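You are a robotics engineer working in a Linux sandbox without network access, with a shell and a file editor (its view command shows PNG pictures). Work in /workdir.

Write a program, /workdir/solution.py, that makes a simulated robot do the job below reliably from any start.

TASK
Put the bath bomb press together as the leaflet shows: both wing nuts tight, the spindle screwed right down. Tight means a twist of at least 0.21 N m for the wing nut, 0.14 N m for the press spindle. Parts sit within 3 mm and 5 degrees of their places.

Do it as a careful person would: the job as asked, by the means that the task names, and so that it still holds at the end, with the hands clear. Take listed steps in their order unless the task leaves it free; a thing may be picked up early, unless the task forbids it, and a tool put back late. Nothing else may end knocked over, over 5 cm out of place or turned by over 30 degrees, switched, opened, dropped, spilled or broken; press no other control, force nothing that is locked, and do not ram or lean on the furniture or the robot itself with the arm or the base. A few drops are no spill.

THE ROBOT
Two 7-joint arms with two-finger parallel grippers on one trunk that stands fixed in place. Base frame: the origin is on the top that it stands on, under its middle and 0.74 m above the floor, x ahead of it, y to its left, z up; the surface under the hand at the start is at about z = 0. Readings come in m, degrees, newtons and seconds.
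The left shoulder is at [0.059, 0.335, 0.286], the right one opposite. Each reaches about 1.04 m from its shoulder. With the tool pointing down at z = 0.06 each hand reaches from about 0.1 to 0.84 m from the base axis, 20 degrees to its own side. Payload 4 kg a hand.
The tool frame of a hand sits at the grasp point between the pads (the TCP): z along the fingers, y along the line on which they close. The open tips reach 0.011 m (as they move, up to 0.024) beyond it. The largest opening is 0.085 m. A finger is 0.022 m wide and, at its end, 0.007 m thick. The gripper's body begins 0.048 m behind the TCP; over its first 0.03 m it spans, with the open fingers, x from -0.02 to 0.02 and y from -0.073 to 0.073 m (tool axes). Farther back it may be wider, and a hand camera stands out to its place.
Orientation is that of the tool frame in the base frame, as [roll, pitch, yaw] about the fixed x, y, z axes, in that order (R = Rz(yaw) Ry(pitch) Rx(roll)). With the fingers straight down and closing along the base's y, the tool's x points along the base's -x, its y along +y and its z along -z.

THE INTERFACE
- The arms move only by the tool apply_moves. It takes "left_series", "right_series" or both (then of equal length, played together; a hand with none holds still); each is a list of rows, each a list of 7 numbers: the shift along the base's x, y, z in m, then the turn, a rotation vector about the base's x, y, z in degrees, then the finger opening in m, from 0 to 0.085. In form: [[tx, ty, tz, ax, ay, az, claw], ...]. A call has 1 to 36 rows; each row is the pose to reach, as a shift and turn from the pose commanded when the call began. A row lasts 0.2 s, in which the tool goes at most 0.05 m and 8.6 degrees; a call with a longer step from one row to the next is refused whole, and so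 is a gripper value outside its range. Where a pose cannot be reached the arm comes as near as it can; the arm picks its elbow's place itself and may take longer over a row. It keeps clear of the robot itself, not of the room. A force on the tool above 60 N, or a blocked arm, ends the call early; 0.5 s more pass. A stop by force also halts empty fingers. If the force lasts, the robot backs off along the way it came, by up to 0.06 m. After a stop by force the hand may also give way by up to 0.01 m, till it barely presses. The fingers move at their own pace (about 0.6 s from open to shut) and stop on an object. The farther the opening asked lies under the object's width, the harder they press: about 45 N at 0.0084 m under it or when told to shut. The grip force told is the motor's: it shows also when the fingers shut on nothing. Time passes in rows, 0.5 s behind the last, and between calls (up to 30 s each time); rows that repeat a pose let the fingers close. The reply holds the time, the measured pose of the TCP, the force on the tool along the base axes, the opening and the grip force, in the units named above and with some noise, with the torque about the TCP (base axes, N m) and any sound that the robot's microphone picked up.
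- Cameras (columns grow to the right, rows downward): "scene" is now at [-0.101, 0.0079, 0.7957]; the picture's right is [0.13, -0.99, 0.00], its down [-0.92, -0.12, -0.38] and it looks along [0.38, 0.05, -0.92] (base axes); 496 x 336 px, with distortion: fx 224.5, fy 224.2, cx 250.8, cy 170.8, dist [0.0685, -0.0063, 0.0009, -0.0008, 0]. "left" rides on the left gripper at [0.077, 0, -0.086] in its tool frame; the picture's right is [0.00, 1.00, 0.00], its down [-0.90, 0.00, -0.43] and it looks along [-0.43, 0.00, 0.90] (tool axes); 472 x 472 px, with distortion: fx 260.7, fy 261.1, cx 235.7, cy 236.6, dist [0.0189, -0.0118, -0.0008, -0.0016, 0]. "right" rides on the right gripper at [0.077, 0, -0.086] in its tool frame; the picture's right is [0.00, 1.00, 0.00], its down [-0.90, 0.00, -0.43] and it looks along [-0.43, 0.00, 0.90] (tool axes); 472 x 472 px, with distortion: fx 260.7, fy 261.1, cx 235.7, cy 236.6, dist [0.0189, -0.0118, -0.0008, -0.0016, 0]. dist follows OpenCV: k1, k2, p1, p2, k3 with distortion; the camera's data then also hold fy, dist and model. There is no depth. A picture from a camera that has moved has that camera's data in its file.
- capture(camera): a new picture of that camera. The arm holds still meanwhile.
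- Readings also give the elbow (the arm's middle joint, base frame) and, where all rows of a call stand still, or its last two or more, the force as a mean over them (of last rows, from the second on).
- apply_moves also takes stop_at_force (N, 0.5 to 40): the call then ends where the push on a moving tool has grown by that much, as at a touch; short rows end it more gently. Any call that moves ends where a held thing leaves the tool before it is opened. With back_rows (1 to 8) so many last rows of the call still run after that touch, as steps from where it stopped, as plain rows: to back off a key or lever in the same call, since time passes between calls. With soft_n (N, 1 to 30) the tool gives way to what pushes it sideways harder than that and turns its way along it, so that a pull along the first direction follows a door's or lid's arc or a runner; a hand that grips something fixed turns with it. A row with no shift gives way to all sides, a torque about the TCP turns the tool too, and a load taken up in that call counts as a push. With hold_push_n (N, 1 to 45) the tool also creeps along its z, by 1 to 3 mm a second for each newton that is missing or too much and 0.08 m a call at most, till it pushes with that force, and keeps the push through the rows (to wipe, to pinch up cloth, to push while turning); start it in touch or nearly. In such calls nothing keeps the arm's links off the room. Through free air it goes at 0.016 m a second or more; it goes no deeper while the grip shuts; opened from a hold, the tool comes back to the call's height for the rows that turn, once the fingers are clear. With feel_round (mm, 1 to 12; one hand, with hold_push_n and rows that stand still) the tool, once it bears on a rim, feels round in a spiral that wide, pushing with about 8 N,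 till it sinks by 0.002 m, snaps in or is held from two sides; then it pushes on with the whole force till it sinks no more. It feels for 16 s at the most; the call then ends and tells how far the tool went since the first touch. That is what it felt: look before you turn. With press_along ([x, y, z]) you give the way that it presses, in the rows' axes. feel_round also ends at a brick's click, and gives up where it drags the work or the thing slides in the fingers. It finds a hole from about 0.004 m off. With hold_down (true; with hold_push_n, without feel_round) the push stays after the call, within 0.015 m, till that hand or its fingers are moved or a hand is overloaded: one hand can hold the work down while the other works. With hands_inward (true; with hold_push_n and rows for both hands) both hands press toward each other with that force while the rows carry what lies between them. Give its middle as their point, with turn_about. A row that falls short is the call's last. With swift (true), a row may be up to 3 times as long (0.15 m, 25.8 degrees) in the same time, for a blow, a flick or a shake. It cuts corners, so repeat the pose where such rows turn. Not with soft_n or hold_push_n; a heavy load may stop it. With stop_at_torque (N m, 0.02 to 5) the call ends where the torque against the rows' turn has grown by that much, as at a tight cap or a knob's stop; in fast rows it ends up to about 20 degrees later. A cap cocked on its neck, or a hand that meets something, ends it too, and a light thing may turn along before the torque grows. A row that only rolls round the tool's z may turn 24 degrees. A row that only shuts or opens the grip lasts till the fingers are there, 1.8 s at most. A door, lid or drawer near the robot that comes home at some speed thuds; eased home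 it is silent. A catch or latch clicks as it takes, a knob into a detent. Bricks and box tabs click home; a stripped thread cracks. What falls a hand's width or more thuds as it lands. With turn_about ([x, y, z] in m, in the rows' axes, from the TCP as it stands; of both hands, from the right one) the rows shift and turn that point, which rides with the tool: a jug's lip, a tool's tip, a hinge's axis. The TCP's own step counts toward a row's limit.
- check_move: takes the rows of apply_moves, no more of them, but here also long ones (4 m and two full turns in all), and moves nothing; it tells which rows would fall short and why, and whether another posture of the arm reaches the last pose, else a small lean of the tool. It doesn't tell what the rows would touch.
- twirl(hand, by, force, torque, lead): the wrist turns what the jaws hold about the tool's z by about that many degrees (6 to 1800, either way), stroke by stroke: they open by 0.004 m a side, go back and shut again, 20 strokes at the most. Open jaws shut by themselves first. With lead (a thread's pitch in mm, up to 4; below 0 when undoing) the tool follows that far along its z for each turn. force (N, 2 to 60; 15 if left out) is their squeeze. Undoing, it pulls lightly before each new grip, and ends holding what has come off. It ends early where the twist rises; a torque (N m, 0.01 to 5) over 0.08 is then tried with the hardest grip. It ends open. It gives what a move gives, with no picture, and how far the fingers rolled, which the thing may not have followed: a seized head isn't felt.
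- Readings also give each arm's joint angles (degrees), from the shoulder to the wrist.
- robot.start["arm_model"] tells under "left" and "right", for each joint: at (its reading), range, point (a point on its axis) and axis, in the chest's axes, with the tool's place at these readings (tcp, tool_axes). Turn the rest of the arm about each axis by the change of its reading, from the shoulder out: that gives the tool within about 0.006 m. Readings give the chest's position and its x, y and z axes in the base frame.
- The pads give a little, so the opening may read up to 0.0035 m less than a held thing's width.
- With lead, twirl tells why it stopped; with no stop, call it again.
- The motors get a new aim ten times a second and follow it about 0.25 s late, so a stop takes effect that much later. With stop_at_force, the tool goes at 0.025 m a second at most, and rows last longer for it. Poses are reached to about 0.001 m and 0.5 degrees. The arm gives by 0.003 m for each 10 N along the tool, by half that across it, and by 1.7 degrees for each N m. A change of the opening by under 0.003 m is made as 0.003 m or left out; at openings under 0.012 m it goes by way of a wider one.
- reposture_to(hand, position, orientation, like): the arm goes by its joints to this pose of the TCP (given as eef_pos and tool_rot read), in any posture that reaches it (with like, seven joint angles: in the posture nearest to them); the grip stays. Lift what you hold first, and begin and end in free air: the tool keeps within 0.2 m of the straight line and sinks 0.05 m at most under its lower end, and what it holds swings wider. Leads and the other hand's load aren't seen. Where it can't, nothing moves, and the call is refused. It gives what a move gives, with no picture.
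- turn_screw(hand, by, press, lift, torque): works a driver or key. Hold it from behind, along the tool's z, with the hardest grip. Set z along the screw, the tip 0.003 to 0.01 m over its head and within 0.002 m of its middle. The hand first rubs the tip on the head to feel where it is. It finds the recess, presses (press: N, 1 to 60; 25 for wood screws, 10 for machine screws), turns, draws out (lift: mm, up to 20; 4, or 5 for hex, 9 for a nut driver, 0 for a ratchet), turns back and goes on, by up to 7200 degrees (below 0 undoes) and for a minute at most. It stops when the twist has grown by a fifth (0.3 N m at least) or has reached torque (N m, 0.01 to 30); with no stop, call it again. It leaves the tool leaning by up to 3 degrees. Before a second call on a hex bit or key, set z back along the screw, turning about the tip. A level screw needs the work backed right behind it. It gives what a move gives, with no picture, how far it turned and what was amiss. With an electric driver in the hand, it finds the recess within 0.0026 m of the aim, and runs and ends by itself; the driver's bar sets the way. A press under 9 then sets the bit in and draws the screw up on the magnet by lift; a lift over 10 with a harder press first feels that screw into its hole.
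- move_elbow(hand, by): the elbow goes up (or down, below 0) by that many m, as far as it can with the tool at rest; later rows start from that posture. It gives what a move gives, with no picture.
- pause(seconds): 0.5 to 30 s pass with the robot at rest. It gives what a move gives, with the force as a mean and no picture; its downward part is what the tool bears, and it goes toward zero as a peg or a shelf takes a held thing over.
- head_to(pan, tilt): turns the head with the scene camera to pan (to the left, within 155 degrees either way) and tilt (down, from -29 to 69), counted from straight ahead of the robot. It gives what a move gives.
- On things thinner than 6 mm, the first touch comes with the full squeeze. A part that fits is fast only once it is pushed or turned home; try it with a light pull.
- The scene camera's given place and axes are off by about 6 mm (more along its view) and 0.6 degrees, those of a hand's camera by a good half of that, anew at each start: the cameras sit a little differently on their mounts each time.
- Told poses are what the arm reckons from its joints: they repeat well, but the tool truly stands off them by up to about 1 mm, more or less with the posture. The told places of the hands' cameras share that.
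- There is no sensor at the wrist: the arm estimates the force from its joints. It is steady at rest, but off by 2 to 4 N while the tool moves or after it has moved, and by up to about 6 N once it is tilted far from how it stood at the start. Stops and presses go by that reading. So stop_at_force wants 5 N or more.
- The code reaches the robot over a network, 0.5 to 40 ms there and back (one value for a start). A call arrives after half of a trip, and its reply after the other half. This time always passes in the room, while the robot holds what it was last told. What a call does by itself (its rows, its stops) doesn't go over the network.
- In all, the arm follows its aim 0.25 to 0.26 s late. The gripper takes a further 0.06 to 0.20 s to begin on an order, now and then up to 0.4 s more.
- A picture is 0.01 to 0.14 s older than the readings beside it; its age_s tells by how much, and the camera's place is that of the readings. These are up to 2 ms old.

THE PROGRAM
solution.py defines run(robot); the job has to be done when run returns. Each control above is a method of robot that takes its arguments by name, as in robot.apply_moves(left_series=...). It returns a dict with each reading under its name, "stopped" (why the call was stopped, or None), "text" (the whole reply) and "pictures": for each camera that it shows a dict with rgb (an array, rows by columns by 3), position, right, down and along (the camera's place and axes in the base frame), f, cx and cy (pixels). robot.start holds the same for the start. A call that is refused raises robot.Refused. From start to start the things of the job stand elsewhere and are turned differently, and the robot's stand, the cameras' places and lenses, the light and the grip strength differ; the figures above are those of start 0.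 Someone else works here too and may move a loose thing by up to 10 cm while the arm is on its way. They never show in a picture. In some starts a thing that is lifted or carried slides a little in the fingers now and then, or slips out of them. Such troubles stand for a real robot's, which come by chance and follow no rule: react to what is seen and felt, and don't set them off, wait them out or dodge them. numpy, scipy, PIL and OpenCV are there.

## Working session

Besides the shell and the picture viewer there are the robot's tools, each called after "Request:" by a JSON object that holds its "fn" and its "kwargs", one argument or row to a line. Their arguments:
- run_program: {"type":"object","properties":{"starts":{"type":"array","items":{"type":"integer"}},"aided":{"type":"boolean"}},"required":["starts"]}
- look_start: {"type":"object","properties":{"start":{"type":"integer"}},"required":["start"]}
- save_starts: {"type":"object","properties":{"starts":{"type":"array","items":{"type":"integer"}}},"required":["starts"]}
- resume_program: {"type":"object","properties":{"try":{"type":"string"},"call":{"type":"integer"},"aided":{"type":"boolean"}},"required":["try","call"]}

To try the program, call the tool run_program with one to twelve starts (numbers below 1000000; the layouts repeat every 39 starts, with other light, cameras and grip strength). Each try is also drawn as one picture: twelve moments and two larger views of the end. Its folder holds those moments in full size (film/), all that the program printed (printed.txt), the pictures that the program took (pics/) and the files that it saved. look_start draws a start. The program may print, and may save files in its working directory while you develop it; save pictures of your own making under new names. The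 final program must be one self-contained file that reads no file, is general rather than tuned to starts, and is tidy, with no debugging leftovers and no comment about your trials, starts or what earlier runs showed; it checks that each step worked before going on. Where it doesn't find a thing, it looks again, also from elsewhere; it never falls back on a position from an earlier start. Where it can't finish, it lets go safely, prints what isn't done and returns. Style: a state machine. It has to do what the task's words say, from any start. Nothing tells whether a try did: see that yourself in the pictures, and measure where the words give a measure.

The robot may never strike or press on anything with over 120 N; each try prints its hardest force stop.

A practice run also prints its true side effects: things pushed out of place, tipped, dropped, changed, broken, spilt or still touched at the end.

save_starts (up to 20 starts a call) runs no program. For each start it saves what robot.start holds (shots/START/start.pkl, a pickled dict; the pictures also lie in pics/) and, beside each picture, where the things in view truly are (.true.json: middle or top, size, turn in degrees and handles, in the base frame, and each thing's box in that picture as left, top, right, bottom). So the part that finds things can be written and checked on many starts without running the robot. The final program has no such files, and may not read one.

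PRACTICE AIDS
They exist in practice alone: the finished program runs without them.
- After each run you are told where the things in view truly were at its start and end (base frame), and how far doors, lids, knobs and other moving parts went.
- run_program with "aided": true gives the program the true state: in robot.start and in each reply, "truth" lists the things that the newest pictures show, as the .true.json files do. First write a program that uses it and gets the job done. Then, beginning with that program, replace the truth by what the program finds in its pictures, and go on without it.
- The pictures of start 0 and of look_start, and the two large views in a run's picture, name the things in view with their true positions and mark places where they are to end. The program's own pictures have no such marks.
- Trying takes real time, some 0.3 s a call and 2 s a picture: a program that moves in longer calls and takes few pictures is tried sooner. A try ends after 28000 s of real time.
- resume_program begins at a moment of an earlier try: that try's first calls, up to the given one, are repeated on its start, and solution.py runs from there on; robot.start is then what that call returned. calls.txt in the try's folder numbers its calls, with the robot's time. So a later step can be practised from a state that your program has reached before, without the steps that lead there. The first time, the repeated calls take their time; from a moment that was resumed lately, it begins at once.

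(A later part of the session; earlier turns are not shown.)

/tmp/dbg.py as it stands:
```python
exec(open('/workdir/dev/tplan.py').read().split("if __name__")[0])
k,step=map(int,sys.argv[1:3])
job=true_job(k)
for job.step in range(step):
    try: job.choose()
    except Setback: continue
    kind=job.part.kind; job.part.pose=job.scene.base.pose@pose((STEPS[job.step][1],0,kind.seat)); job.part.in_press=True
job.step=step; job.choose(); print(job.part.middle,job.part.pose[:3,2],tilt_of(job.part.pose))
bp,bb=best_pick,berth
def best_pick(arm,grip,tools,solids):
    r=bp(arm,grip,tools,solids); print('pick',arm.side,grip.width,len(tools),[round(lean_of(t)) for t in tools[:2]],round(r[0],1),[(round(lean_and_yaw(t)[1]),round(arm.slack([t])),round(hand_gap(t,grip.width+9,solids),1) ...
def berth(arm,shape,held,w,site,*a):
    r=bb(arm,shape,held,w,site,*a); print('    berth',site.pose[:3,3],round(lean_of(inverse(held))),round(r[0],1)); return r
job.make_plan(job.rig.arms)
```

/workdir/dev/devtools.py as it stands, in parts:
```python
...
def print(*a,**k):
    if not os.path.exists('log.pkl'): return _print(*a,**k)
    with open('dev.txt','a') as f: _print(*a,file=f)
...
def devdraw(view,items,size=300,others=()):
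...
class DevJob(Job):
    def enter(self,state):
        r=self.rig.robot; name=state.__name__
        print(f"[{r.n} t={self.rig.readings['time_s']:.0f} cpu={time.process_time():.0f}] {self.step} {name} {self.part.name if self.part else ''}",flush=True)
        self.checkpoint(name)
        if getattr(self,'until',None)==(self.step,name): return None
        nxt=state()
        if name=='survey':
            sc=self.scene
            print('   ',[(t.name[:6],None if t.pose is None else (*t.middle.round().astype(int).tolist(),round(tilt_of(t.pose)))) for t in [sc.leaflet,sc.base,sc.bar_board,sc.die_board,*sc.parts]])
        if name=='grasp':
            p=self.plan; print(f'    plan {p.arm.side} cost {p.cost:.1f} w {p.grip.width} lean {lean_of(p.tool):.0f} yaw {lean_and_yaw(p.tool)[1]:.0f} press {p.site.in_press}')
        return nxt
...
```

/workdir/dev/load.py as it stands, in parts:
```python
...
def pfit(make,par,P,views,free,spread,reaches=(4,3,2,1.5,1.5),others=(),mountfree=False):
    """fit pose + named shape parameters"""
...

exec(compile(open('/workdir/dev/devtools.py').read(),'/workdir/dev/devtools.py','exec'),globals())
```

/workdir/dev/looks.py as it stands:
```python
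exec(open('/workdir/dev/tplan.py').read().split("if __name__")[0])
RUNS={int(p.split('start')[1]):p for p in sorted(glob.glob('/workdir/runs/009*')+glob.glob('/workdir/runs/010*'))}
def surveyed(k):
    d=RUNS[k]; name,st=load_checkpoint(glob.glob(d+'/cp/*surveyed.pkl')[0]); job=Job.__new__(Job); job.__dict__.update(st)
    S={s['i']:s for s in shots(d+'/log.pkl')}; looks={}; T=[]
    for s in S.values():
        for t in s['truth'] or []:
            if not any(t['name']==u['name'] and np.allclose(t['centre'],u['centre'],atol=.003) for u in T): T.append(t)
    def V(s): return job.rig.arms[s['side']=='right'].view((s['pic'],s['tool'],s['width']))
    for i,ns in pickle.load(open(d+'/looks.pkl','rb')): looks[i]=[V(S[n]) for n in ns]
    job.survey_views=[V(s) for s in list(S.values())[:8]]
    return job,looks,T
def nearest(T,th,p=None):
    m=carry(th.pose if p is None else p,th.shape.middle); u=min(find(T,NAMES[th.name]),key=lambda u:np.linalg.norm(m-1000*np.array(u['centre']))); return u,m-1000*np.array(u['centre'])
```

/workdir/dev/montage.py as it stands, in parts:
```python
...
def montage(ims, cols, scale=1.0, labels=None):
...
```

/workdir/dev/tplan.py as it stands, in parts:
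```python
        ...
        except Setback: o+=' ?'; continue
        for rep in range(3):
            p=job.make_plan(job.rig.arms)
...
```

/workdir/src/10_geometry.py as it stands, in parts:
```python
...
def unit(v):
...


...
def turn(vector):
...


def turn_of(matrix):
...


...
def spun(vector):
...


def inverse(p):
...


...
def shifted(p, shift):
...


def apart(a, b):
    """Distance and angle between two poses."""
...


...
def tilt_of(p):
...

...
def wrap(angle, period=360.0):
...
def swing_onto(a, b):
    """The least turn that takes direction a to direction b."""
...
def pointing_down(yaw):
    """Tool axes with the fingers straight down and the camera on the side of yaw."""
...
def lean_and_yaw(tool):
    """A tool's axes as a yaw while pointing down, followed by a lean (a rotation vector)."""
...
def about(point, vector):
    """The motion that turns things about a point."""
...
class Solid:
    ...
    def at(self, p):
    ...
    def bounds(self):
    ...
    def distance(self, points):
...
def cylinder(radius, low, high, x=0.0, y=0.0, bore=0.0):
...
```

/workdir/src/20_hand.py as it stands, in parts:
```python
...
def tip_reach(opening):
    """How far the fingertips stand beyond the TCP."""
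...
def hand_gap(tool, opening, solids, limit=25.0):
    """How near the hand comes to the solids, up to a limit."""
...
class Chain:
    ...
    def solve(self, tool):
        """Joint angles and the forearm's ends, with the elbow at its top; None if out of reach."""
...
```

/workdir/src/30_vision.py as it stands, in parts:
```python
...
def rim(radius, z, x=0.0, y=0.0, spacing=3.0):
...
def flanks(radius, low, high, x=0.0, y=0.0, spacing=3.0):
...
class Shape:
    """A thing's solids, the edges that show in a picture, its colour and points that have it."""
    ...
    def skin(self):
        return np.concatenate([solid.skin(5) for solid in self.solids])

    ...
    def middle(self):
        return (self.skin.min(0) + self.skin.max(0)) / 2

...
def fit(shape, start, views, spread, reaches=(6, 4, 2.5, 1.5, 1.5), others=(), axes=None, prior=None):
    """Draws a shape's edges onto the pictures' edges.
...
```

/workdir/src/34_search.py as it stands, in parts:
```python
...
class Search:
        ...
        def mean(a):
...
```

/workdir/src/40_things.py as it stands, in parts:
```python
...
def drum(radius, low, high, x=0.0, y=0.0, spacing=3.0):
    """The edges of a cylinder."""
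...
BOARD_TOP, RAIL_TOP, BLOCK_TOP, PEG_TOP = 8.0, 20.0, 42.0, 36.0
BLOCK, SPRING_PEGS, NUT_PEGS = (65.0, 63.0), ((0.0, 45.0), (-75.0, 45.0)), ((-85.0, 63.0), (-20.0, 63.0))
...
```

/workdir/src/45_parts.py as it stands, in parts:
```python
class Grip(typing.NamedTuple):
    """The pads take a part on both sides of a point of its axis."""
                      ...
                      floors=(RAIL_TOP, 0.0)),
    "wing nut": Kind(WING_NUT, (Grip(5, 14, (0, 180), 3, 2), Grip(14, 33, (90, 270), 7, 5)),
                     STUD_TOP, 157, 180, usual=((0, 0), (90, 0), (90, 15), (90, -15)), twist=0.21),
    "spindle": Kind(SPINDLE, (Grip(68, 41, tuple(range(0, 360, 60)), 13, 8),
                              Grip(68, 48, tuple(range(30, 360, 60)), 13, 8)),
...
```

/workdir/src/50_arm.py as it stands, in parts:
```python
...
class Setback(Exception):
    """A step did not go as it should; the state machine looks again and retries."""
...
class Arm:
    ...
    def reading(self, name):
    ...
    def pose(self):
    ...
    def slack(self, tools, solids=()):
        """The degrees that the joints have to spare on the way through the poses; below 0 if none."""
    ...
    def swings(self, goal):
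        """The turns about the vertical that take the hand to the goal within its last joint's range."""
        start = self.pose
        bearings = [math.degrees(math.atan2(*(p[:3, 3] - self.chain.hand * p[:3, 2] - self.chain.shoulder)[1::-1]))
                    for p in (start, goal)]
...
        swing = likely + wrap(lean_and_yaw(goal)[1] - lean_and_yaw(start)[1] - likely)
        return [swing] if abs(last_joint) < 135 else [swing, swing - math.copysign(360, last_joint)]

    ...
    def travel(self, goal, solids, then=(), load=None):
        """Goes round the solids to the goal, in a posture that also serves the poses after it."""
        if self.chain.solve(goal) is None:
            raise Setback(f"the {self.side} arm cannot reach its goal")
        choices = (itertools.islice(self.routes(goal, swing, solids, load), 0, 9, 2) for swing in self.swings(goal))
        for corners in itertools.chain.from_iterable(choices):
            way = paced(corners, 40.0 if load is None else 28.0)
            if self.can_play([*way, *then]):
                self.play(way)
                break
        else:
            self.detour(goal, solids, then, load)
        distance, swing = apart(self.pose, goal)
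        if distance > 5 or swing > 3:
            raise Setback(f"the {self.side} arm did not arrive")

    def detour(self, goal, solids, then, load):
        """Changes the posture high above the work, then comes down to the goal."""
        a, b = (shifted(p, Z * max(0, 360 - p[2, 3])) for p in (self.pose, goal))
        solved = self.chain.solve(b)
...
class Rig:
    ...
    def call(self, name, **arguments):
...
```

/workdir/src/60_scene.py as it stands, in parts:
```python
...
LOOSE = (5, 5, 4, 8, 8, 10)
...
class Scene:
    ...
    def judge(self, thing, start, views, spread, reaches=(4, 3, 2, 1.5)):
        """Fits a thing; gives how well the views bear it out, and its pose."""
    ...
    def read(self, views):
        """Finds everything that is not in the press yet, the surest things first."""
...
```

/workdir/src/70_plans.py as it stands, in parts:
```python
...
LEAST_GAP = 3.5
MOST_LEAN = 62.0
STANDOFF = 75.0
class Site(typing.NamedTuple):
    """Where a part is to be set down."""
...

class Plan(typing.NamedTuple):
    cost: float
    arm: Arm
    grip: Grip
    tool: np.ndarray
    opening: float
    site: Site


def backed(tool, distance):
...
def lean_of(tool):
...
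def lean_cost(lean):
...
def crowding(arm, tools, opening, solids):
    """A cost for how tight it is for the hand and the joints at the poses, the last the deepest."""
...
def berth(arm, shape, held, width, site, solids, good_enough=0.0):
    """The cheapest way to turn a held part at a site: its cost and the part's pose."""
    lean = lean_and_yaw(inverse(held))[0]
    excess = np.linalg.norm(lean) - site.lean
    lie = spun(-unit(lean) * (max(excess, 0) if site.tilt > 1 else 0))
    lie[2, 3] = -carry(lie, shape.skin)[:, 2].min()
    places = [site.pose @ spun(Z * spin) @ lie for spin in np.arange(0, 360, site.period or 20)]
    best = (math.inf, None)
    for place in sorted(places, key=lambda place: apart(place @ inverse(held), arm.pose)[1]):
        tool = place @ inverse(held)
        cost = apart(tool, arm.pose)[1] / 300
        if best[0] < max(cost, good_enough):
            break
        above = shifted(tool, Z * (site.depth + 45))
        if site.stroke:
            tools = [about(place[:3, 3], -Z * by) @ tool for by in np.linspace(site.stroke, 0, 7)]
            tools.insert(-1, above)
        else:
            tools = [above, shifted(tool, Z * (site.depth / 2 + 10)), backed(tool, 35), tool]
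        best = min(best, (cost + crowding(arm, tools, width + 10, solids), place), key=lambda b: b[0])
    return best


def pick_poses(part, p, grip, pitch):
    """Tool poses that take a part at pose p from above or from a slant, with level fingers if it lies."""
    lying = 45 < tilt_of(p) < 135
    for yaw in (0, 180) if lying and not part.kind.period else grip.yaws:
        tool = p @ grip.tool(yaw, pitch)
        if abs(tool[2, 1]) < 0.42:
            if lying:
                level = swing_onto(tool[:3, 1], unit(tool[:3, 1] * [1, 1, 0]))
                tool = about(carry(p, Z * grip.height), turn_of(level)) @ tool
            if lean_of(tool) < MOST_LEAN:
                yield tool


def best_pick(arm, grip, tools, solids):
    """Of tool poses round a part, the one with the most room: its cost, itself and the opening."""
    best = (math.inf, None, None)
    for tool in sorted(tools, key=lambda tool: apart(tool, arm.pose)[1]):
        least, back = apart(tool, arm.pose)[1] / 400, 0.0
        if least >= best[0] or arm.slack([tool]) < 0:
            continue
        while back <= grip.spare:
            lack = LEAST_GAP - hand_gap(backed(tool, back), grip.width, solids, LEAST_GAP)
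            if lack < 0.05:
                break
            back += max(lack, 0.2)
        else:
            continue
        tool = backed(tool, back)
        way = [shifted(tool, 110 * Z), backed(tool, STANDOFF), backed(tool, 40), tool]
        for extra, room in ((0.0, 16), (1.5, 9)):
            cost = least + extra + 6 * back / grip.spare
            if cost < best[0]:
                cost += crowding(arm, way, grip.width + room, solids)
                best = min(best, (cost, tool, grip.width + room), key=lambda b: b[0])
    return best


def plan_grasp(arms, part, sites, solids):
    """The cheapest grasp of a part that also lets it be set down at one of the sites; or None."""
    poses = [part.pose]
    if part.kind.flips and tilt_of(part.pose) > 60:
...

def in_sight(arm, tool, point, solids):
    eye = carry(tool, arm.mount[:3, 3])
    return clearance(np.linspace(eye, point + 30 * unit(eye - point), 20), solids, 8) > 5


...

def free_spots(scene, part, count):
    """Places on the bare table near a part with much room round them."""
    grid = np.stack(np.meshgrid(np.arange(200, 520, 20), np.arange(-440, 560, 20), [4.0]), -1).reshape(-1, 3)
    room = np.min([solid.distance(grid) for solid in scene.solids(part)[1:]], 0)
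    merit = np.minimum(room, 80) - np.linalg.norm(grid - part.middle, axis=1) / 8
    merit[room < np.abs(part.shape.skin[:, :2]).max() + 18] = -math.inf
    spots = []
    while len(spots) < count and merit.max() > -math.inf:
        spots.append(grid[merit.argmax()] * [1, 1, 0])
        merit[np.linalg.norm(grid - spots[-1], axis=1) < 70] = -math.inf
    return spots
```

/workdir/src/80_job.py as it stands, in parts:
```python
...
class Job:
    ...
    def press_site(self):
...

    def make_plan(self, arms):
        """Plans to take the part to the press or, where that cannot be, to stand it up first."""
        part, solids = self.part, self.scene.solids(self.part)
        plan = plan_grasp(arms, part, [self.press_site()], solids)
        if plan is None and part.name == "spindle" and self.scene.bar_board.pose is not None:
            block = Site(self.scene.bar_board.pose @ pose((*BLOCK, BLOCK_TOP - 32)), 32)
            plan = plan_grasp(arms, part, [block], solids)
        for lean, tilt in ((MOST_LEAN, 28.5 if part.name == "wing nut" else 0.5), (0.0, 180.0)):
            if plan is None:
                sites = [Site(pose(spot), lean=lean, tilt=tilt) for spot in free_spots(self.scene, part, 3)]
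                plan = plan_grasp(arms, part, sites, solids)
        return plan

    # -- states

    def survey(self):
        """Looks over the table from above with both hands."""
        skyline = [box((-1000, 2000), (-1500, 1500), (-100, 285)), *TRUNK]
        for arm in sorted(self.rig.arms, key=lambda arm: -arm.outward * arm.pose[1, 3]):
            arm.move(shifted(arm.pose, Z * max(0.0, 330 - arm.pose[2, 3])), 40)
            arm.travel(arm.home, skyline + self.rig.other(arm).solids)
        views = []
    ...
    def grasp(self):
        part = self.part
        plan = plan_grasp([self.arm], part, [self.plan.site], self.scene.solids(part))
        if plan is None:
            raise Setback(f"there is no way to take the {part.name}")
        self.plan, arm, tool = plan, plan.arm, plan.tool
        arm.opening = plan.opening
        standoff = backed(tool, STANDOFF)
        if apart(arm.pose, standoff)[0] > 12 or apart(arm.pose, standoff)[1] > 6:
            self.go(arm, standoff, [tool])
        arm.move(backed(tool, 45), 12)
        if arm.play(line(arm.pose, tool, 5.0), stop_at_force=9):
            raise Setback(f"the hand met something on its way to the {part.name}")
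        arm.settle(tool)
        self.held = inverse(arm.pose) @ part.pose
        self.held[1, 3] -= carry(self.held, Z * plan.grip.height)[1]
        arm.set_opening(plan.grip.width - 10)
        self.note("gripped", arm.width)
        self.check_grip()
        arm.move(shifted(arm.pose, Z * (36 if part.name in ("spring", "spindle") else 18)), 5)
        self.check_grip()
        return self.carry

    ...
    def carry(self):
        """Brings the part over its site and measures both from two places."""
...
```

```bash
cd /workdir && python3 - <<'E'
def sub(path,a,b,count=1):
    s=open(path).read(); assert a in s,(path,a); open(path,'w').write(s.replace(a,b,count))
sub('src/50_arm.py','''        last_joint = self.chain.solve(goal)[0][6]
        likely = wrap(bearings[1] - bearings[0]) + last_joint - self.reading("joint angles")[6]
''','''        joint_now, last_joint = (-self.chain.signs[6] * joints[6]
                                 for joints in (self.reading("joint angles"), self.chain.solve(goal)[0]))
        likely = wrap(bearings[1] - bearings[0]) + last_joint - joint_now
''')
sub('src/50_arm.py','''            raise Setback(f"the {self.side} arm did not arrive")
''','''            raise Setback(f"the {self.side} arm did not arrive")
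        sag = self.chain.solve(goal)[1][2] - 1000 * self.reading("elbow")[2]
        if sag > 15:
            self.rig.call("move_elbow", hand=self.side, by=sag / 1000)
''')
s=open('src/70_plans.py').read()
a=s.index('def pick_poses'); b=s.index('def in_sight')
s=s[:a]+'''def pick_poses(part, p, grip, pitch):
    """Tool poses that take a part at pose p from above or from a slant, with level fingers if it lies."""
    lying = 45 < tilt_of(p) < 135
    for yaw in (0, 180) if lying and not part.kind.period else grip.yaws:
        tool = p @ grip.tool(yaw, pitch)
        if abs(tool[2, 1]) < 0.45:
            if lying:
                level = swing_onto(tool[:3, 1], unit(tool[:3, 1] * [1, 1, 0]))
                tool = about(carry(p, Z * grip.height), turn_of(level)) @ tool
            if lean_of(tool) < MOST_LEAN:
                yield tool


def true_grasps(part, site):
    """Grasps by a part's own grips that allow for the leans of a site."""
    poses = [part.pose]
    if part.kind.flips and tilt_of(part.pose) > 60:
        poses.append(part.pose @ about(part.shape.middle, X * 180))
    for p, (rank, grip), pitch in itertools.product(poses, enumerate(part.kind.grips), range(-165, 181, 15)):
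        tools = list(pick_poses(part, p, grip, pitch)) if abs(pitch) <= site.lean + site.tilt else []
        if tools and hand_gap(grip.tool(grip.yaws[0], pitch), grip.width + 8, part.shape.solids) > LEAST_GAP:
            cost = 2 * rank + lean_cost(min(map(lean_of, tools))) + lean_cost(min(abs(pitch), site.lean))
            yield Grasps(cost, grip.width, grip.spare, p, tools)


def rough_grasps(part):
    """Grasps from above across any two facing sides of a part, good for moving it as it lies."""
    for yaw, offset in itertools.product(range(0, 180, 15), range(-30, 31, 5)):
        frame = pose(part.middle, pointing_down(yaw)) @ pose(X * offset)
        points = carry(inverse(frame) @ part.pose, part.shape.skin)
        points = points[np.abs(points[:, 0]) < 11.5]
        if len(points) < len(part.shape.skin) / 12:
            continue
        low, high = points[:, 1].min(), points[:, 1].max()
        a, b = points[points[:, 1] < low + 1.2], points[points[:, 1] > high - 1.2]
        askew = np.maximum(np.maximum(a.min(0) - b.max(0), b.min(0) - a.max(0)), 0)[::2].max() / (high - low)
        on_edge = min(a[:, 0].max(), b[:, 0].max(), -a[:, 0].min(), -b[:, 0].min()) < -8
        if 8 < high - low < 66 and askew < 0.3 and not on_edge:
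            tips = max(a[:, 2].min(), b[:, 2].min()) + 10
            tool = frame @ pose((0, (low + high) / 2, tips - tip_reach(high - low)))
            yield Grasps(abs(offset) / 6 + 15 * askew, high - low, 8, part.pose, [tool, tool @ spun(Z * 180)])


def best_pick(arm, grasps, solids):
    """Of tool poses round a part, the one with the most room: its cost, itself and the opening."""
    best = (math.inf, None, None)
    for tool in sorted(grasps.tools, key=lambda tool: apart(tool, arm.pose)[1]):
        least, raised = apart(tool, arm.pose)[1] / 400, 0.0
        if least >= best[0] or arm.slack([tool]) < 0:
            continue
        while raised <= grasps.spare:
            lack = LEAST_GAP - hand_gap(shifted(tool, Z * raised), grasps.width, solids, LEAST_GAP)
            if lack < 0.05:
                break
            raised += max(lack, 0.2)
        else:
            continue
        tool = shifted(tool, Z * raised)
        way = [shifted(tool, 60 * Z), backed(tool, STANDOFF), backed(tool, 40), tool]
        for extra, room in ((0.0, 16), (1.5, 9), (4.0, 5)):
            cost = least + extra + 6 * raised / grasps.spare
            if cost < best[0]:
                cost += crowding(arm, way, grasps.width + room, solids)
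                best = min(best, (cost, tool, grasps.width + room), key=lambda b: b[0])
    return best


def plan_grasp(arms, part, choices, sites, solids):
    """The cheapest of the grasps that also lets the part be set down at one of the sites; or None."""
    options = [(grasps.cost + max(0.0, np.linalg.norm((part.middle - arm.chain.shoulder)[:2]) - 400) / 80, arm, grasps)
               for grasps in choices for arm in arms]
    best = Plan(math.inf, *[None] * 5)
    for least, arm, grasps in sorted(options, key=lambda option: option[0]):
        if least + 2 >= best.cost:
            break
        cost, tool, opening = best_pick(arm, grasps, solids)
        for site in sites:
            if least + cost + 1 < best.cost:
                held = inverse(tool) @ grasps.pose
                total = least + cost + berth(arm, part.shape, held, grasps.width, site, solids, 2.0)[0]
                best = min(best, Plan(total, arm, grasps, tool, opening, site), key=lambda plan: plan.cost)
    return best if best.arm else None


'''+s[b:]
s=s.replace('''class Plan(typing.NamedTuple):
    cost: float
    arm: Arm
    grip: Grip
''','''class Grasps(typing.NamedTuple):
    """Tool poses that take a part in the same way."""
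    cost: float
    width: float
    spare: float  # how far the tool may be raised
    pose: np.ndarray  # the part's
    tools: list


class Plan(typing.NamedTuple):
    cost: float
    arm: Arm
    grasps: Grasps
''')
s=s.replace('''    lie[2, 3] = -carry(lie, shape.skin)[:, 2].min()
''','''    lie[:3, 3] = -np.r_[carry(lie, shape.middle)[:2], carry(lie, shape.skin)[:, 2].min()]
''')
s=s[:s.index('def free_spots')]+'''def free_spots(scene, part, arms):
    """Places on the bare table between the boards' ends, with room round them and in easy reach."""
    across = [board.middle[1] for board in (scene.bar_board, scene.base, scene.die_board) if board.pose is not None]
    grid = np.stack(np.meshgrid(np.arange(160, 540, 20), np.arange(min(across) - 200, max(across) + 140, 20), [4.0]),
                    -1).reshape(-1, 3)
    room = np.min([solid.distance(grid) for solid in scene.solids(part)[1:]], 0)
    reach = np.min([np.linalg.norm((grid - arm.chain.shoulder)[:, :2], axis=1) for arm in arms], 0)
    merit = np.minimum(room, 90) - np.linalg.norm(grid - part.middle, axis=1) / 10 - np.maximum(320 - reach, 0)
    merit[(room < np.abs(part.shape.skin - part.shape.middle).max() + 18) | (reach < 285)] = -math.inf
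    spots = []
    while len(spots) < 4 and merit.max() > -math.inf:
        spots.append(grid[merit.argmax()] * [1, 1, 0])
        merit[np.linalg.norm(grid - spots[-1], axis=1) < 80] = -math.inf
    return spots
'''
open('src/70_plans.py','w').write(s)
sub('src/30_vision.py','''        return np.concatenate([solid.skin(5) for solid in self.solids])''','''        return np.concatenate([solid.skin(np.clip(solid.half.max() / 4, 2, 6)) for solid in self.solids])''')
sub('src/30_vision.py','''        return (self.skin.min(0) + self.skin.max(0)) / 2''','''        bounds = np.array([solid.bounds for solid in self.solids])
        return (bounds[:, :3].min(0) + bounds[:, 3:].max(0)) / 2''')
s=open('src/80_job.py').read()
a=s.index('    def make_plan'); b=s.index('    # -- states')
s=s[:a]+'''    def make_plan(self, arms):
        """Plans to take the part to the press or, where that cannot be, to stand it up or lay it clear first."""
        part, solids = self.part, self.scene.solids(self.part)
        spots = [pose(spot) for spot in free_spots(self.scene, part, self.rig.arms)]
        choices = [[self.press_site()]]
        if part.name != "spindle":
            choices.append([Site(p, tilt=28.5 if part.name == "wing nut" else 0.5) for p in spots])
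        elif self.scene.bar_board.pose is not None:
            choices.append([Site(self.scene.bar_board.pose @ pose((*BLOCK, BLOCK_TOP - 32)), 32)])
        for sites in filter(None, choices):
            plan = plan_grasp(arms, part, true_grasps(part, sites[0]), sites, solids)
            if plan:
                return plan
        sites = [Site(p, lean=0, tilt=180) for p in spots]
        return plan_grasp(arms, part, [*true_grasps(part, Site(None, tilt=180)), *rough_grasps(part)], sites, solids)

'''+s[b:]
s=s.replace('plan.grip.width','plan.grasps.width')
open('src/80_job.py','w').write(s)
s=open('dev/tplan.py').read().replace('p.grip.width','p.grasps.width').replace("for rep in range(3)","for rep in range(4)")
open('dev/tplan.py','w').write(s)
s=open('dev/devtools.py').read().replace('p.grip.width','p.grasps.width:.0f')
open('dev/devtools.py','w').write(s)
E
(SIGN=1 python3 dev/tplan.py $(seq 0 38) > /tmp/a.txt 2>&1 &  SIGN=-1 python3 dev/tplan.py $(seq 0 38) > /tmp/b.txt 2>&1; wait); grep -h -E 'NONE|Error|\*\*.*\*\*.*\*\*' /tmp/a.txt /tmp/b.txt
```

```text
5: riser:l28/45* upper:NONE sprin:l9/0 wing :l21/0* spind:l33/30* 6s
7: cross:l10/15 wing :r21/0* wing :NONE 1s
5: riser:l28/45* sleev:l10/6 upper:NONE sprin:l9/0 wing :r20/0* spind:r24/30* 6s
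7: lower:r12/12 cross:l11/15 wing :r23/0* wing :NONE spind:r25/30* 2s
```

```bash
cd /workdir && python3 - <<'E'
s=open('/tmp/dbg.py').read()
a=s.index('def best_pick'); b=s.index('def berth')
s=s[:a]+'''def best_pick(arm,g,solids):
    r=bp(arm,g,solids); tools=g.tools
    L=[(round(lean_and_yaw(t)[1]),round(arm.slack([t])),round(arm.slack([shifted(t,60*Z),backed(t,75)])),round(hand_gap(shifted(t,4*Z),g.width+9,solids),1)) for t in tools]
    L=[l for l in L if l[1]>=0]
    if L: print('pick',arm.side,round(g.width),[round(lean_of(t)) for t in tools[:1]],round(r[0],1),L if r[0]>10 else '')
    return r
'''+s[b:]
open('/tmp/dbg.py','w').write(s)
E
python3 /tmp/dbg.py 5 3 | head -14 | cut -c1-300; python3 /tmp/dbg.py 7 9 | head -24 | cut -c1-300
```

```text
[238. 421.  32.] [0. 0. 1.] 8.537736462515939e-07
pick left 48 [15] inf [(166, 0, 4, -1.1)]
pick left 48 [15] inf [(-14, 2, 5, -1.1), (6, 4, 7, -0.9), (26, 5, 8, -1.2), (46, 4, 7, -0.9), (66, 3, 6, -1.2)]
pick right 48 [15] 4.9 
    berth [253. 170.  66.] 15 inf
pick right 48 [15] inf [(-134, 11, 7, 7.0), (-114, 1, 1, -0.9), (-94, 0, 0, -1.2), (-74, 12, 8, -0.8)]
pick left 48 [30] inf [(-54, 3, 5, -1.0), (-34, 9, 11, -0.8), (-14, 14, 16, -1.2), (6, 17, 19, -0.9), (26, 19, 20, -1.2), (46, 18, 19, -1.0), (66, 15, 16, -1.1), (86, 10, 12, -1.2), (106, 4, 5, -0.6)]
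pick right 48 [30] inf [(26, 21, 20, -66.8), (46, 25, 28, -26.7), (66, 13, 14, -1.2), (86, 12, 14, -1.1), (106, 24, 27, -1.0), (126, 23, 21, -1.0)]
pick right 48 [30] inf [(-154, 21, 20, -66.8), (-134, 25, 22, -26.7), (-114, 8, 6, -1.2), (-94, 6, 5, -1.1), (-74, 24, 21, -1.0), (-54, 23, 21, -1.0)]
pick left 48 [45] inf [(-74, 3, 2, -1.2), (-54, 12, 12, -1.0), (-34, 20, 20, -1.1), (-14, 26, 26, -1.1), (6, 30, 30, -1.0), (26, 32, 31, -1.1), (46, 30, 30, -1.2), (66, 27, 27, -1.1), (86, 21, 21, -0.8), (106, 13, 13, -0.5), (126, 4, 4, 2.7)]
pick right 48 [45] inf [(26, 32, 32, -91.6), (46, 18, 20, -28.7), (106, 17, 18, -1.2), (126, 33, 32, -1.0)]
pick right 48 [45] inf [(-154, 32, 32, -91.6), (-134, 18, 20, -29.8), (-74, 17, 18, -1.2), (-54, 34, 34, -1.0)]
pick left 48 [60] inf [(-34, 2, -1, 9.4), (86, 1, -1, -13.8)]
pick left 48 [60] inf [(-94, 1, -1, -13.8), (-74, 12, 10, -34.6), (-54, 22, 20, -12.6), (-34, 31, 29, -12.6), (-14, 38, 27, -12.6), (6, 36, 22, -12.6), (26, 35, 21, -12.6), (46, 36, 22, -12.6), (66, 38, 26, -12.6), (86, 32, 30, -12.6), (106, 23, 21, -12.6), (126, 13, 11, -12.6), (146, 2, -1, -12.6)]
[ 308.   -359.     14.98] [-0.99  0.1   0.  ] 90.0
pick left 33 [15] inf [(174, 13, 10, 2.2)]
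pick left 33 [15] inf [(-6, 13, 10, 2.2)]
pick left 33 [45] inf [(174, 28, 28, -92.7)]
pick left 33 [45] inf [(-6, 28, 28, -92.7)]
pick left 33 [60] inf [(174, 27, 28, -91.4)]
pick left 33 [60] inf [(-6, 23, 23, -91.4)]
pick left 33 [30] inf [(174, 24, 22, -22.5)]
pick left 33 [30] inf [(-6, 24, 22, -22.5)]
pick left 16 [0] inf [(75, 4, -1, 5.0), (-105, 4, -1, 5.0)]
pick left 16 [0] inf [(-75, 1, -1, 1.8)]
pick right 33 [15] inf [(-6, 13, 16, 1.8)]
pick right 33 [30] inf [(-6, 28, 29, -5.7)]
pick left 33 [15] inf [(174, 13, 10, 2.2)]
pick left 33 [15] inf [(-6, 13, 10, 2.2)]
pick left 33 [45] inf [(174, 28, 28, -92.7)]
pick left 33 [45] inf [(-6, 28, 28, -92.7)]
pick left 33 [60] inf [(174, 27, 28, -91.4)]
pick left 33 [60] inf [(-6, 23, 23, -91.4)]
pick left 33 [30] inf [(174, 24, 22, -22.5)]
pick left 33 [30] inf [(-6, 24, 22, -22.5)]
pick right 33 [45] inf [(-6, 42, 30, -10.2)]
pick right 33 [60] inf [(-6, 27, 13, -19.1)]
```

```bash
cd /workdir && python3 - <<'E'
def sub(path,a,b,count=1):
    s=open(path).read(); assert a in s,(path,a); open(path,'w').write(s.replace(a,b,count))
P='src/70_plans.py'
sub(P,"range(-165, 181, 15)):","np.arange(-172.5, 181, 7.5)):")
sub(P,"        if tools and hand_gap(grip.tool(grip.yaws[0], pitch), grip.width + 8, part.shape.solids) > LEAST_GAP:","        if tools:")
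sub(P,'''            tool = frame @ pose((0, (low + high) / 2, tips - tip_reach(high - low)))
            yield Grasps(abs(offset) / 6 + 15 * askew, high - low, 8, part.pose, [tool, tool @ spun(Z * 180)])
''','''            for lean in (0, 12, -12):
                tool = backed(frame @ pose((0, (low + high) / 2, tips), turn(Y * lean)), tip_reach(high - low))
                yield Grasps(abs(offset) / 6 + 15 * askew + lean_cost(abs(lean)), high - low, 8, part.pose,
                             [tool, tool @ spun(Z * 180)])
''')
sub(P,"def best_pick(arm, grasps, solids):","def best_pick(arm, shape, grasps, solids):")
sub(P,'''    best = (math.inf, None, None)
    for tool in sorted(grasps.tools''','''    best, own = (math.inf, None, None), shape.at(grasps.pose)
    for tool in sorted(grasps.tools''')
sub(P,'''            lack = LEAST_GAP - hand_gap(shifted(tool, Z * raised), grasps.width, solids, LEAST_GAP)
''','''            lack = LEAST_GAP - min(hand_gap(shifted(tool, Z * raised), grasps.width, solids, LEAST_GAP),
                                   hand_gap(shifted(tool, Z * raised), grasps.width + 5, own, LEAST_GAP + 1) - 1)
''')
sub(P,"best_pick(arm, grasps, solids)","best_pick(arm, part.shape, grasps, solids)")
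sub(P,"def free_spots(scene, part, arms):","def free_spots(scene, part, arm):")
sub(P,"reach = np.min([np.linalg.norm((grid - arm.chain.shoulder)[:, :2], axis=1) for arm in arms], 0)","reach = np.linalg.norm((grid - arm.chain.shoulder)[:, :2], axis=1)")
sub(P,"| (reach < 285)]","| (reach < 285) | (reach > 560)]")
sub(P,"len(spots) < 4","len(spots) < 3")
sub('src/80_job.py',"[pose(spot) for spot in free_spots(self.scene, part, self.rig.arms)]","[pose(spot) for arm in arms for spot in free_spots(self.scene, part, arm)]")
s=open('/tmp/dbg.py').read().replace('best_pick(arm,g,','best_pick(arm,sh,g,').replace('bp(arm,g,','bp(arm,sh,g,'); open('/tmp/dbg.py','w').write(s)
E
(SIGN=1 python3 dev/tplan.py $(seq 0 38) > /tmp/a.txt 2>&1 &  SIGN=-1 python3 dev/tplan.py $(seq 0 38) > /tmp/b.txt 2>&1; wait); grep -h -E 'NONE|Error|\*\*.*\*\*.*\*\*' /tmp/a.txt /tmp/b.txt; head -24 /tmp/a.txt
```

```text
0: riser:r9/0 lower:l11/8 wing :r20/0* wing :r19/0* spind:r26/37* 3s
1: sprin:l9/8 cross:l12/15 wing :r20/0* wing :r11/0** wing :r21/0* 6s
2: riser:r11/11 ? wing :l20/0* spind:r24/30* 4s
3: lower:l11/8 wing :l21/0* wing :l20/0* spind:r26/23* 8s
4: wing :r24/0* wing :r22/0* spind:r25/30* 3s
5: riser:r23/22* upper:l15/15 sprin:l9/0 wing :l21/0* spind:l26/30* 3s
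6: wing :r26/0* wing :l20/0* spind:l24/37* 4s
7: wing :r21/0* wing :r11/12** wing :l25/11* spind:l25/30* 3s
8: wing :r23/0* spind:r25/45* 3s
9: lower:r12/16 wing :r21/0* wing :r22/0* spind:r25/45* 2s
10: riser:l19/37* ? sleev:r10/8 sprin:l14/15 wing :l20/0* spind:l17/31* 5s
11: upper:l11/36 wing :l20/0* spind:r25/45* 4s
12: wing :l21/2* wing :r21/0* spind:r25/30* 4s
13: lower:l13/8 sleev:l11/8 sprin:l13/15 wing :r21/0* wing :l20/0* spind:l23/30* 3s
14: sleev:l14/15 wing :r21/0* wing :r28/8* spind:l24/37* 3s
15: lower:l12/13 wing :r20/0* 2s
16: spind:r26/45* 1s
17: lower:l12/8 upper:l11/15 sprin:l10/8 wing :r12/0** wing :l21/3* wing :r19/0* spind:r26/30* 5s
18: sprin:l9/0 wing :l19/3* wing :r19/0* spind:r22/13* 3s
19: lower:r12/8 plate:l13/0 wing :r24/6* wing :r21/0* spind:l23/45* 3s
20: lower:r12/8 wing :r20/0* wing :r31/30* spind:r24/30* 2s
21: wing :r9/0** wing :r27/3* spind:r25/30* 2s
22: wing :l20/2* wing :r20/0* spind:r30/30* 3s
23: lower:r19/8 wing :r31/30* spind:r27/23* 2s
```

```bash
cd /workdir && python3 - <<'E'
def sub(path,a,b,count=1):
    s=open(path).read(); assert a in s,(path,a); open(path,'w').write(s.replace(a,b,count))
P='src/70_plans.py'
sub(P,'''                tool = about(carry(p, Z * grip.height), turn_of(level)) @ tool
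''','''                lower = abs(tool[2, 1]) * grip.width / 2
                tool = shifted(about(carry(p, Z * grip.height), turn_of(level)) @ tool, -Z * lower)
''')
sub('src/45_parts.py','(90, 270), 7, 5)','(90, 270), 7, 6.3)')
sub('src/45_parts.py','Grip(68, 41, tuple(range(0, 360, 60)), 13, 8)','Grip(68, 41, tuple(range(0, 360, 60)), 13, 9)')
E
cat > /tmp/t2.py <<'E'
exec(open('/workdir/dev/looks.py').read())
E_={}
for k in RUNS:
    job,looks,T=surveyed(k); sc=job.scene
    for i,V in sorted(looks.items()):
        th=sc.parts[i]
        u,e=nearest(T,th)
        if u['tilt']!=0 or np.linalg.norm(e)>12: continue
        m,p=sc.judge(th,pose(1000*np.array(u['centre'])-th.shape.middle,turn(Z*u['yaw'])),V,LOOSE,(4,2.5,1.5,1.5)); u,e=nearest(T,th,p)
        E_.setdefault(th.name,[]).append([*e,tilt_of(p)])
        if th.name=='lower die':
            def mk(R,h,rc,z0,h2): return Shape([cylinder(R,0,h)],[rim(R,z0),rim(R,h2),flanks(R,0,h),rim(rc,h)],'steel')
            P=p.copy(); P[2,3]=8; P[:3,:3]=np.eye(3)
            pfit(mk,dict(R=24,h=38,rc=22.5,z0=0,h2=38),P,V,['R','h','rc','z0','h2'],(3,3,.01,.1,.1,.1),(2.5,1.5,1.5))
for n,v in E_.items(): print(n,len(v),np.mean(v,0),np.std(v,0))
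E
python3 /tmp/t2.py
```

```text
{'R': 22.84, 'h': 38.07, 'rc': 21.82, 'z0': -1.04, 'h2': 37.66} [250.23 455.71   8.  ] -0.0 0.0 sup 0.55 267
{'R': 23.59, 'h': 35.64, 'rc': 22.58, 'z0': -1.31, 'h2': 38.26} [244.95 489.43   8.  ] -0.0 0.0 sup 0.48 289
{'R': 23.66, 'h': 37.82, 'rc': 22.39, 'z0': 0.03, 'h2': 36.49} [257.92 499.67   8.  ] 0.0 0.0 sup 0.53 256
{'R': 23.49, 'h': 37.03, 'rc': 21.87, 'z0': -2.93, 'h2': 37.47} [184.07 538.33   8.  ] 0.0 0.0 sup 0.59 282
{'R': 23.69, 'h': 37.28, 'rc': 22.0, 'z0': -2.11, 'h2': 36.78} [282.77 508.88   8.  ] -0.0 0.0 sup 0.55 286
{'R': 24.07, 'h': 38.63, 'rc': 22.73, 'z0': -0.33, 'h2': 36.07} [285.4  352.91   8.  ] -0.0 0.0 sup 0.54 251
{'R': 23.08, 'h': 37.67, 'rc': 22.48, 'z0': 0.62, 'h2': 37.08} [214.   430.17   8.  ] -0.0 0.0 sup 0.46 243
riser ring 15 [ 0.06 -0.05 -1.12  0.93] [0.36 0.27 0.5  0.29]
lower die 7 [-0.03 -0.01 -1.83  1.55] [0.78 0.45 0.54 0.84]
sleeve 11 [-0.11  0.05 -0.43  0.37] [0.48 0.56 0.28 0.18]
upper die 13 [ 0.18 -0.06 -0.47  1.14] [0.68 0.33 0.52 0.37]
wing nut 3 [ 0.29 -0.4  -0.18  1.69] [0.45 0.53 0.22 0.71]
```

```bash
cd /workdir && cat > /tmp/t3.py <<'E'
exec(open('/workdir/dev/looks.py').read())
ims=[]
for k in (0,3,13,17,18,22):
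    job,looks,T=surveyed(k); sc=job.scene
    for i in (1,):
        V=looks[i]; th=sc.parts[i]; u,e=nearest(T,th)
        p=pose(1000*np.array(u['centre'])-th.shape.middle)
        ims+=[devdraw(v,[(th.shape,p)],300) for v in V]
cv2.imwrite('/tmp/m.png',montage(ims,6,1))
E
python3 /tmp/t3.py
```

```text
(no output)
```

View /tmp/m.png

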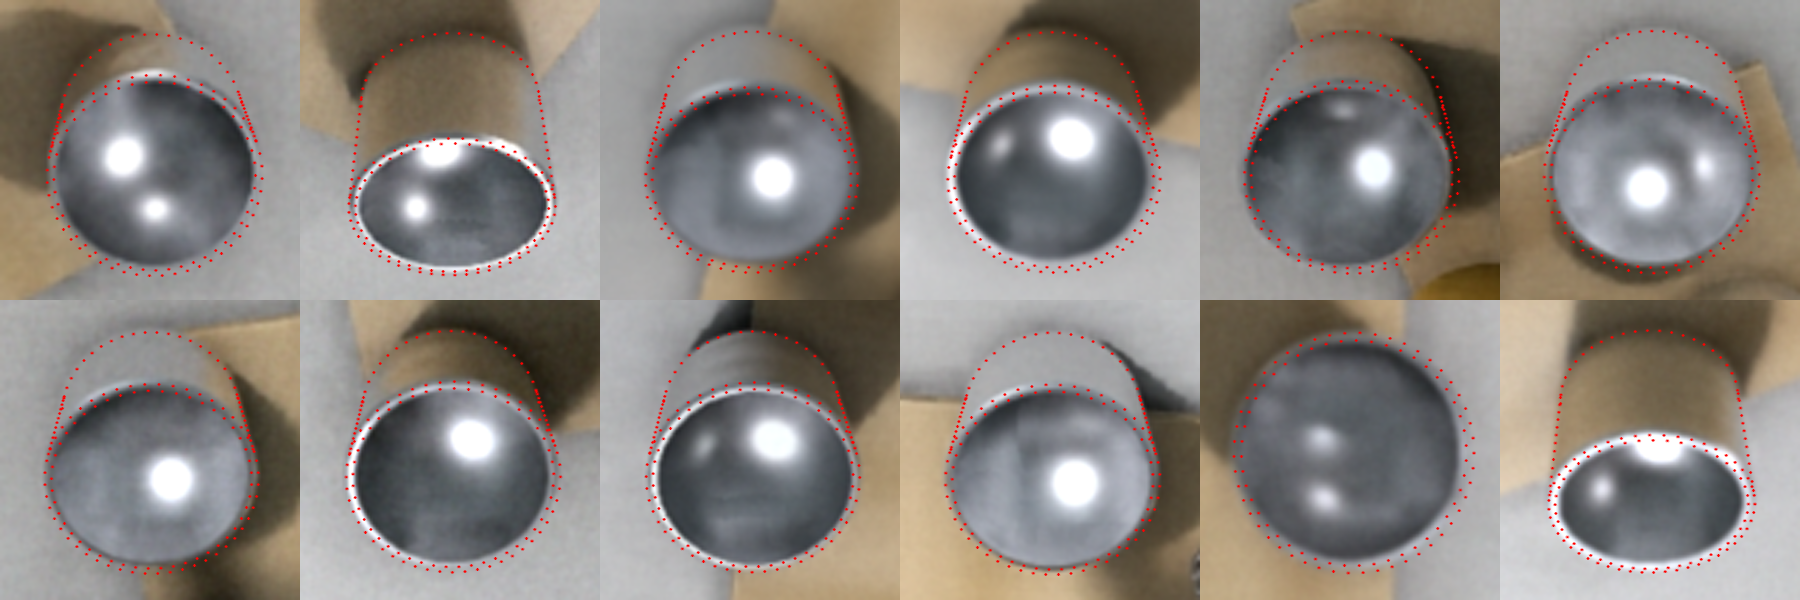

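```bash
cd /workdir && cat > /tmp/t2.py <<'E'
exec(open('/workdir/dev/looks.py').read())
D=[]
for k in RUNS:
    job,looks,T=surveyed(k); sc=job.scene
    for i,V in sorted(looks.items()):
        th=sc.parts[i]; u,e=nearest(T,th)
        if i<2 and np.linalg.norm(e)<12: D.append((th,V,u))
def test(name,sh,lab):
    E=[]
    for th,V,u in D:
        if th.name!=name: continue
        f=fit(sh,th.pose,V,LOOSE,(9,6,4,2.5,1.5,1.5)); E.append([*(carry(f.pose,sh.middle)-1000*np.array(u['centre'])),tilt_of(f.pose)-u['tilt'],f.support])
    print(name,lab,len(E),np.median(E,0),np.std(E,0))
for rc,h2,sp in [(22.5,38,3),(22,37.3,3),(22,37.3,1.5),(21.8,37.3,1.5),(22,None,1.5),(21.7,None,1.5)]:
    test('lower die',Shape([cylinder(24,0,38)],[rim(23.8,0),flanks(23.9,0,37),rim(rc,38,spacing=sp)]+([rim(24,h2)] if h2 else []),'steel'),(rc,h2,sp))
for R,h,r in [(28.9,14,5.4),(28.6,14,5.4),(28.8,13.5,5.4),(28.7,13.5,5.2)]:
    test('riser ring',Shape([cylinder(29,0,14,bore=5.2)],[drum(R,0,h),rim(r,14,spacing=1.5)],'dark'),(R,h,r))
E
python3 /tmp/t2.py
```

```text
lower die (22.5, 38, 3) 16 [ 0.08 -0.29 -1.57  0.56  0.49] [0.63 0.37 0.72 1.22 0.04]
lower die (22, 37.3, 3) 16 [ 0.16 -0.12 -0.85  0.5   0.55] [0.61 0.39 0.69 0.97 0.05]
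lower die (22, 37.3, 1.5) 16 [ 0.34 -0.06 -0.73  0.6   0.56] [0.62 0.43 0.64 1.06 0.06]
lower die (21.8, 37.3, 1.5) 16 [ 0.34 -0.09 -0.55  0.41  0.54] [0.63 0.47 0.74 0.93 0.07]
lower die (22, None, 1.5) 16 [ 0.46 -0.1   0.02  0.78  0.59] [0.65 0.45 0.79 1.22 0.09]
lower die (21.7, None, 1.5) 16 [ 0.55 -0.16  0.24  0.4   0.58] [0.73 0.53 0.76 1.34 0.1 ]
riser ring (28.9, 14, 5.4) 18 [ 0.11 -0.07 -0.98  0.85  0.78] [0.36 0.29 0.52 0.64 0.07]
riser ring (28.6, 14, 5.4) 18 [ 0.19 -0.07 -0.8   0.2   0.74] [0.36 0.33 0.49 0.37 0.06]
riser ring (28.8, 13.5, 5.4) 18 [ 0.14 -0.05 -0.67  0.55  0.76] [0.37 0.32 0.49 0.51 0.06]
riser ring (28.7, 13.5, 5.2) 18 [ 0.08 -0.12 -0.66  1.08  0.72] [0.37 0.35 0.55 0.89 0.07]
```

```bash
cd /workdir; wc -l src/*.py dev/*.py
```

```text
    11 src/00_head.py
   196 src/10_geometry.py
    93 src/20_hand.py
   257 src/30_vision.py
    47 src/32_mount.py
    90 src/34_search.py
    91 src/40_things.py
    67 src/45_parts.py
   203 src/50_arm.py
   113 src/60_scene.py
   222 src/70_plans.py
   256 src/80_job.py
     8 dev/build.py
    93 dev/devtools.py
    12 dev/e1.py
    34 dev/e2.py
    24 dev/e3.py
    27 dev/e4.py
    19 dev/e5.py
    13 dev/e6.py
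    97 dev/fingers.py
    99 dev/load.py
    14 dev/looks.py
    15 dev/montage.py
     7 dev/pk.py
    35 dev/tplan.py
    14 dev/tsurvey.py
    53 dev/xlib.py
  2210 total
```

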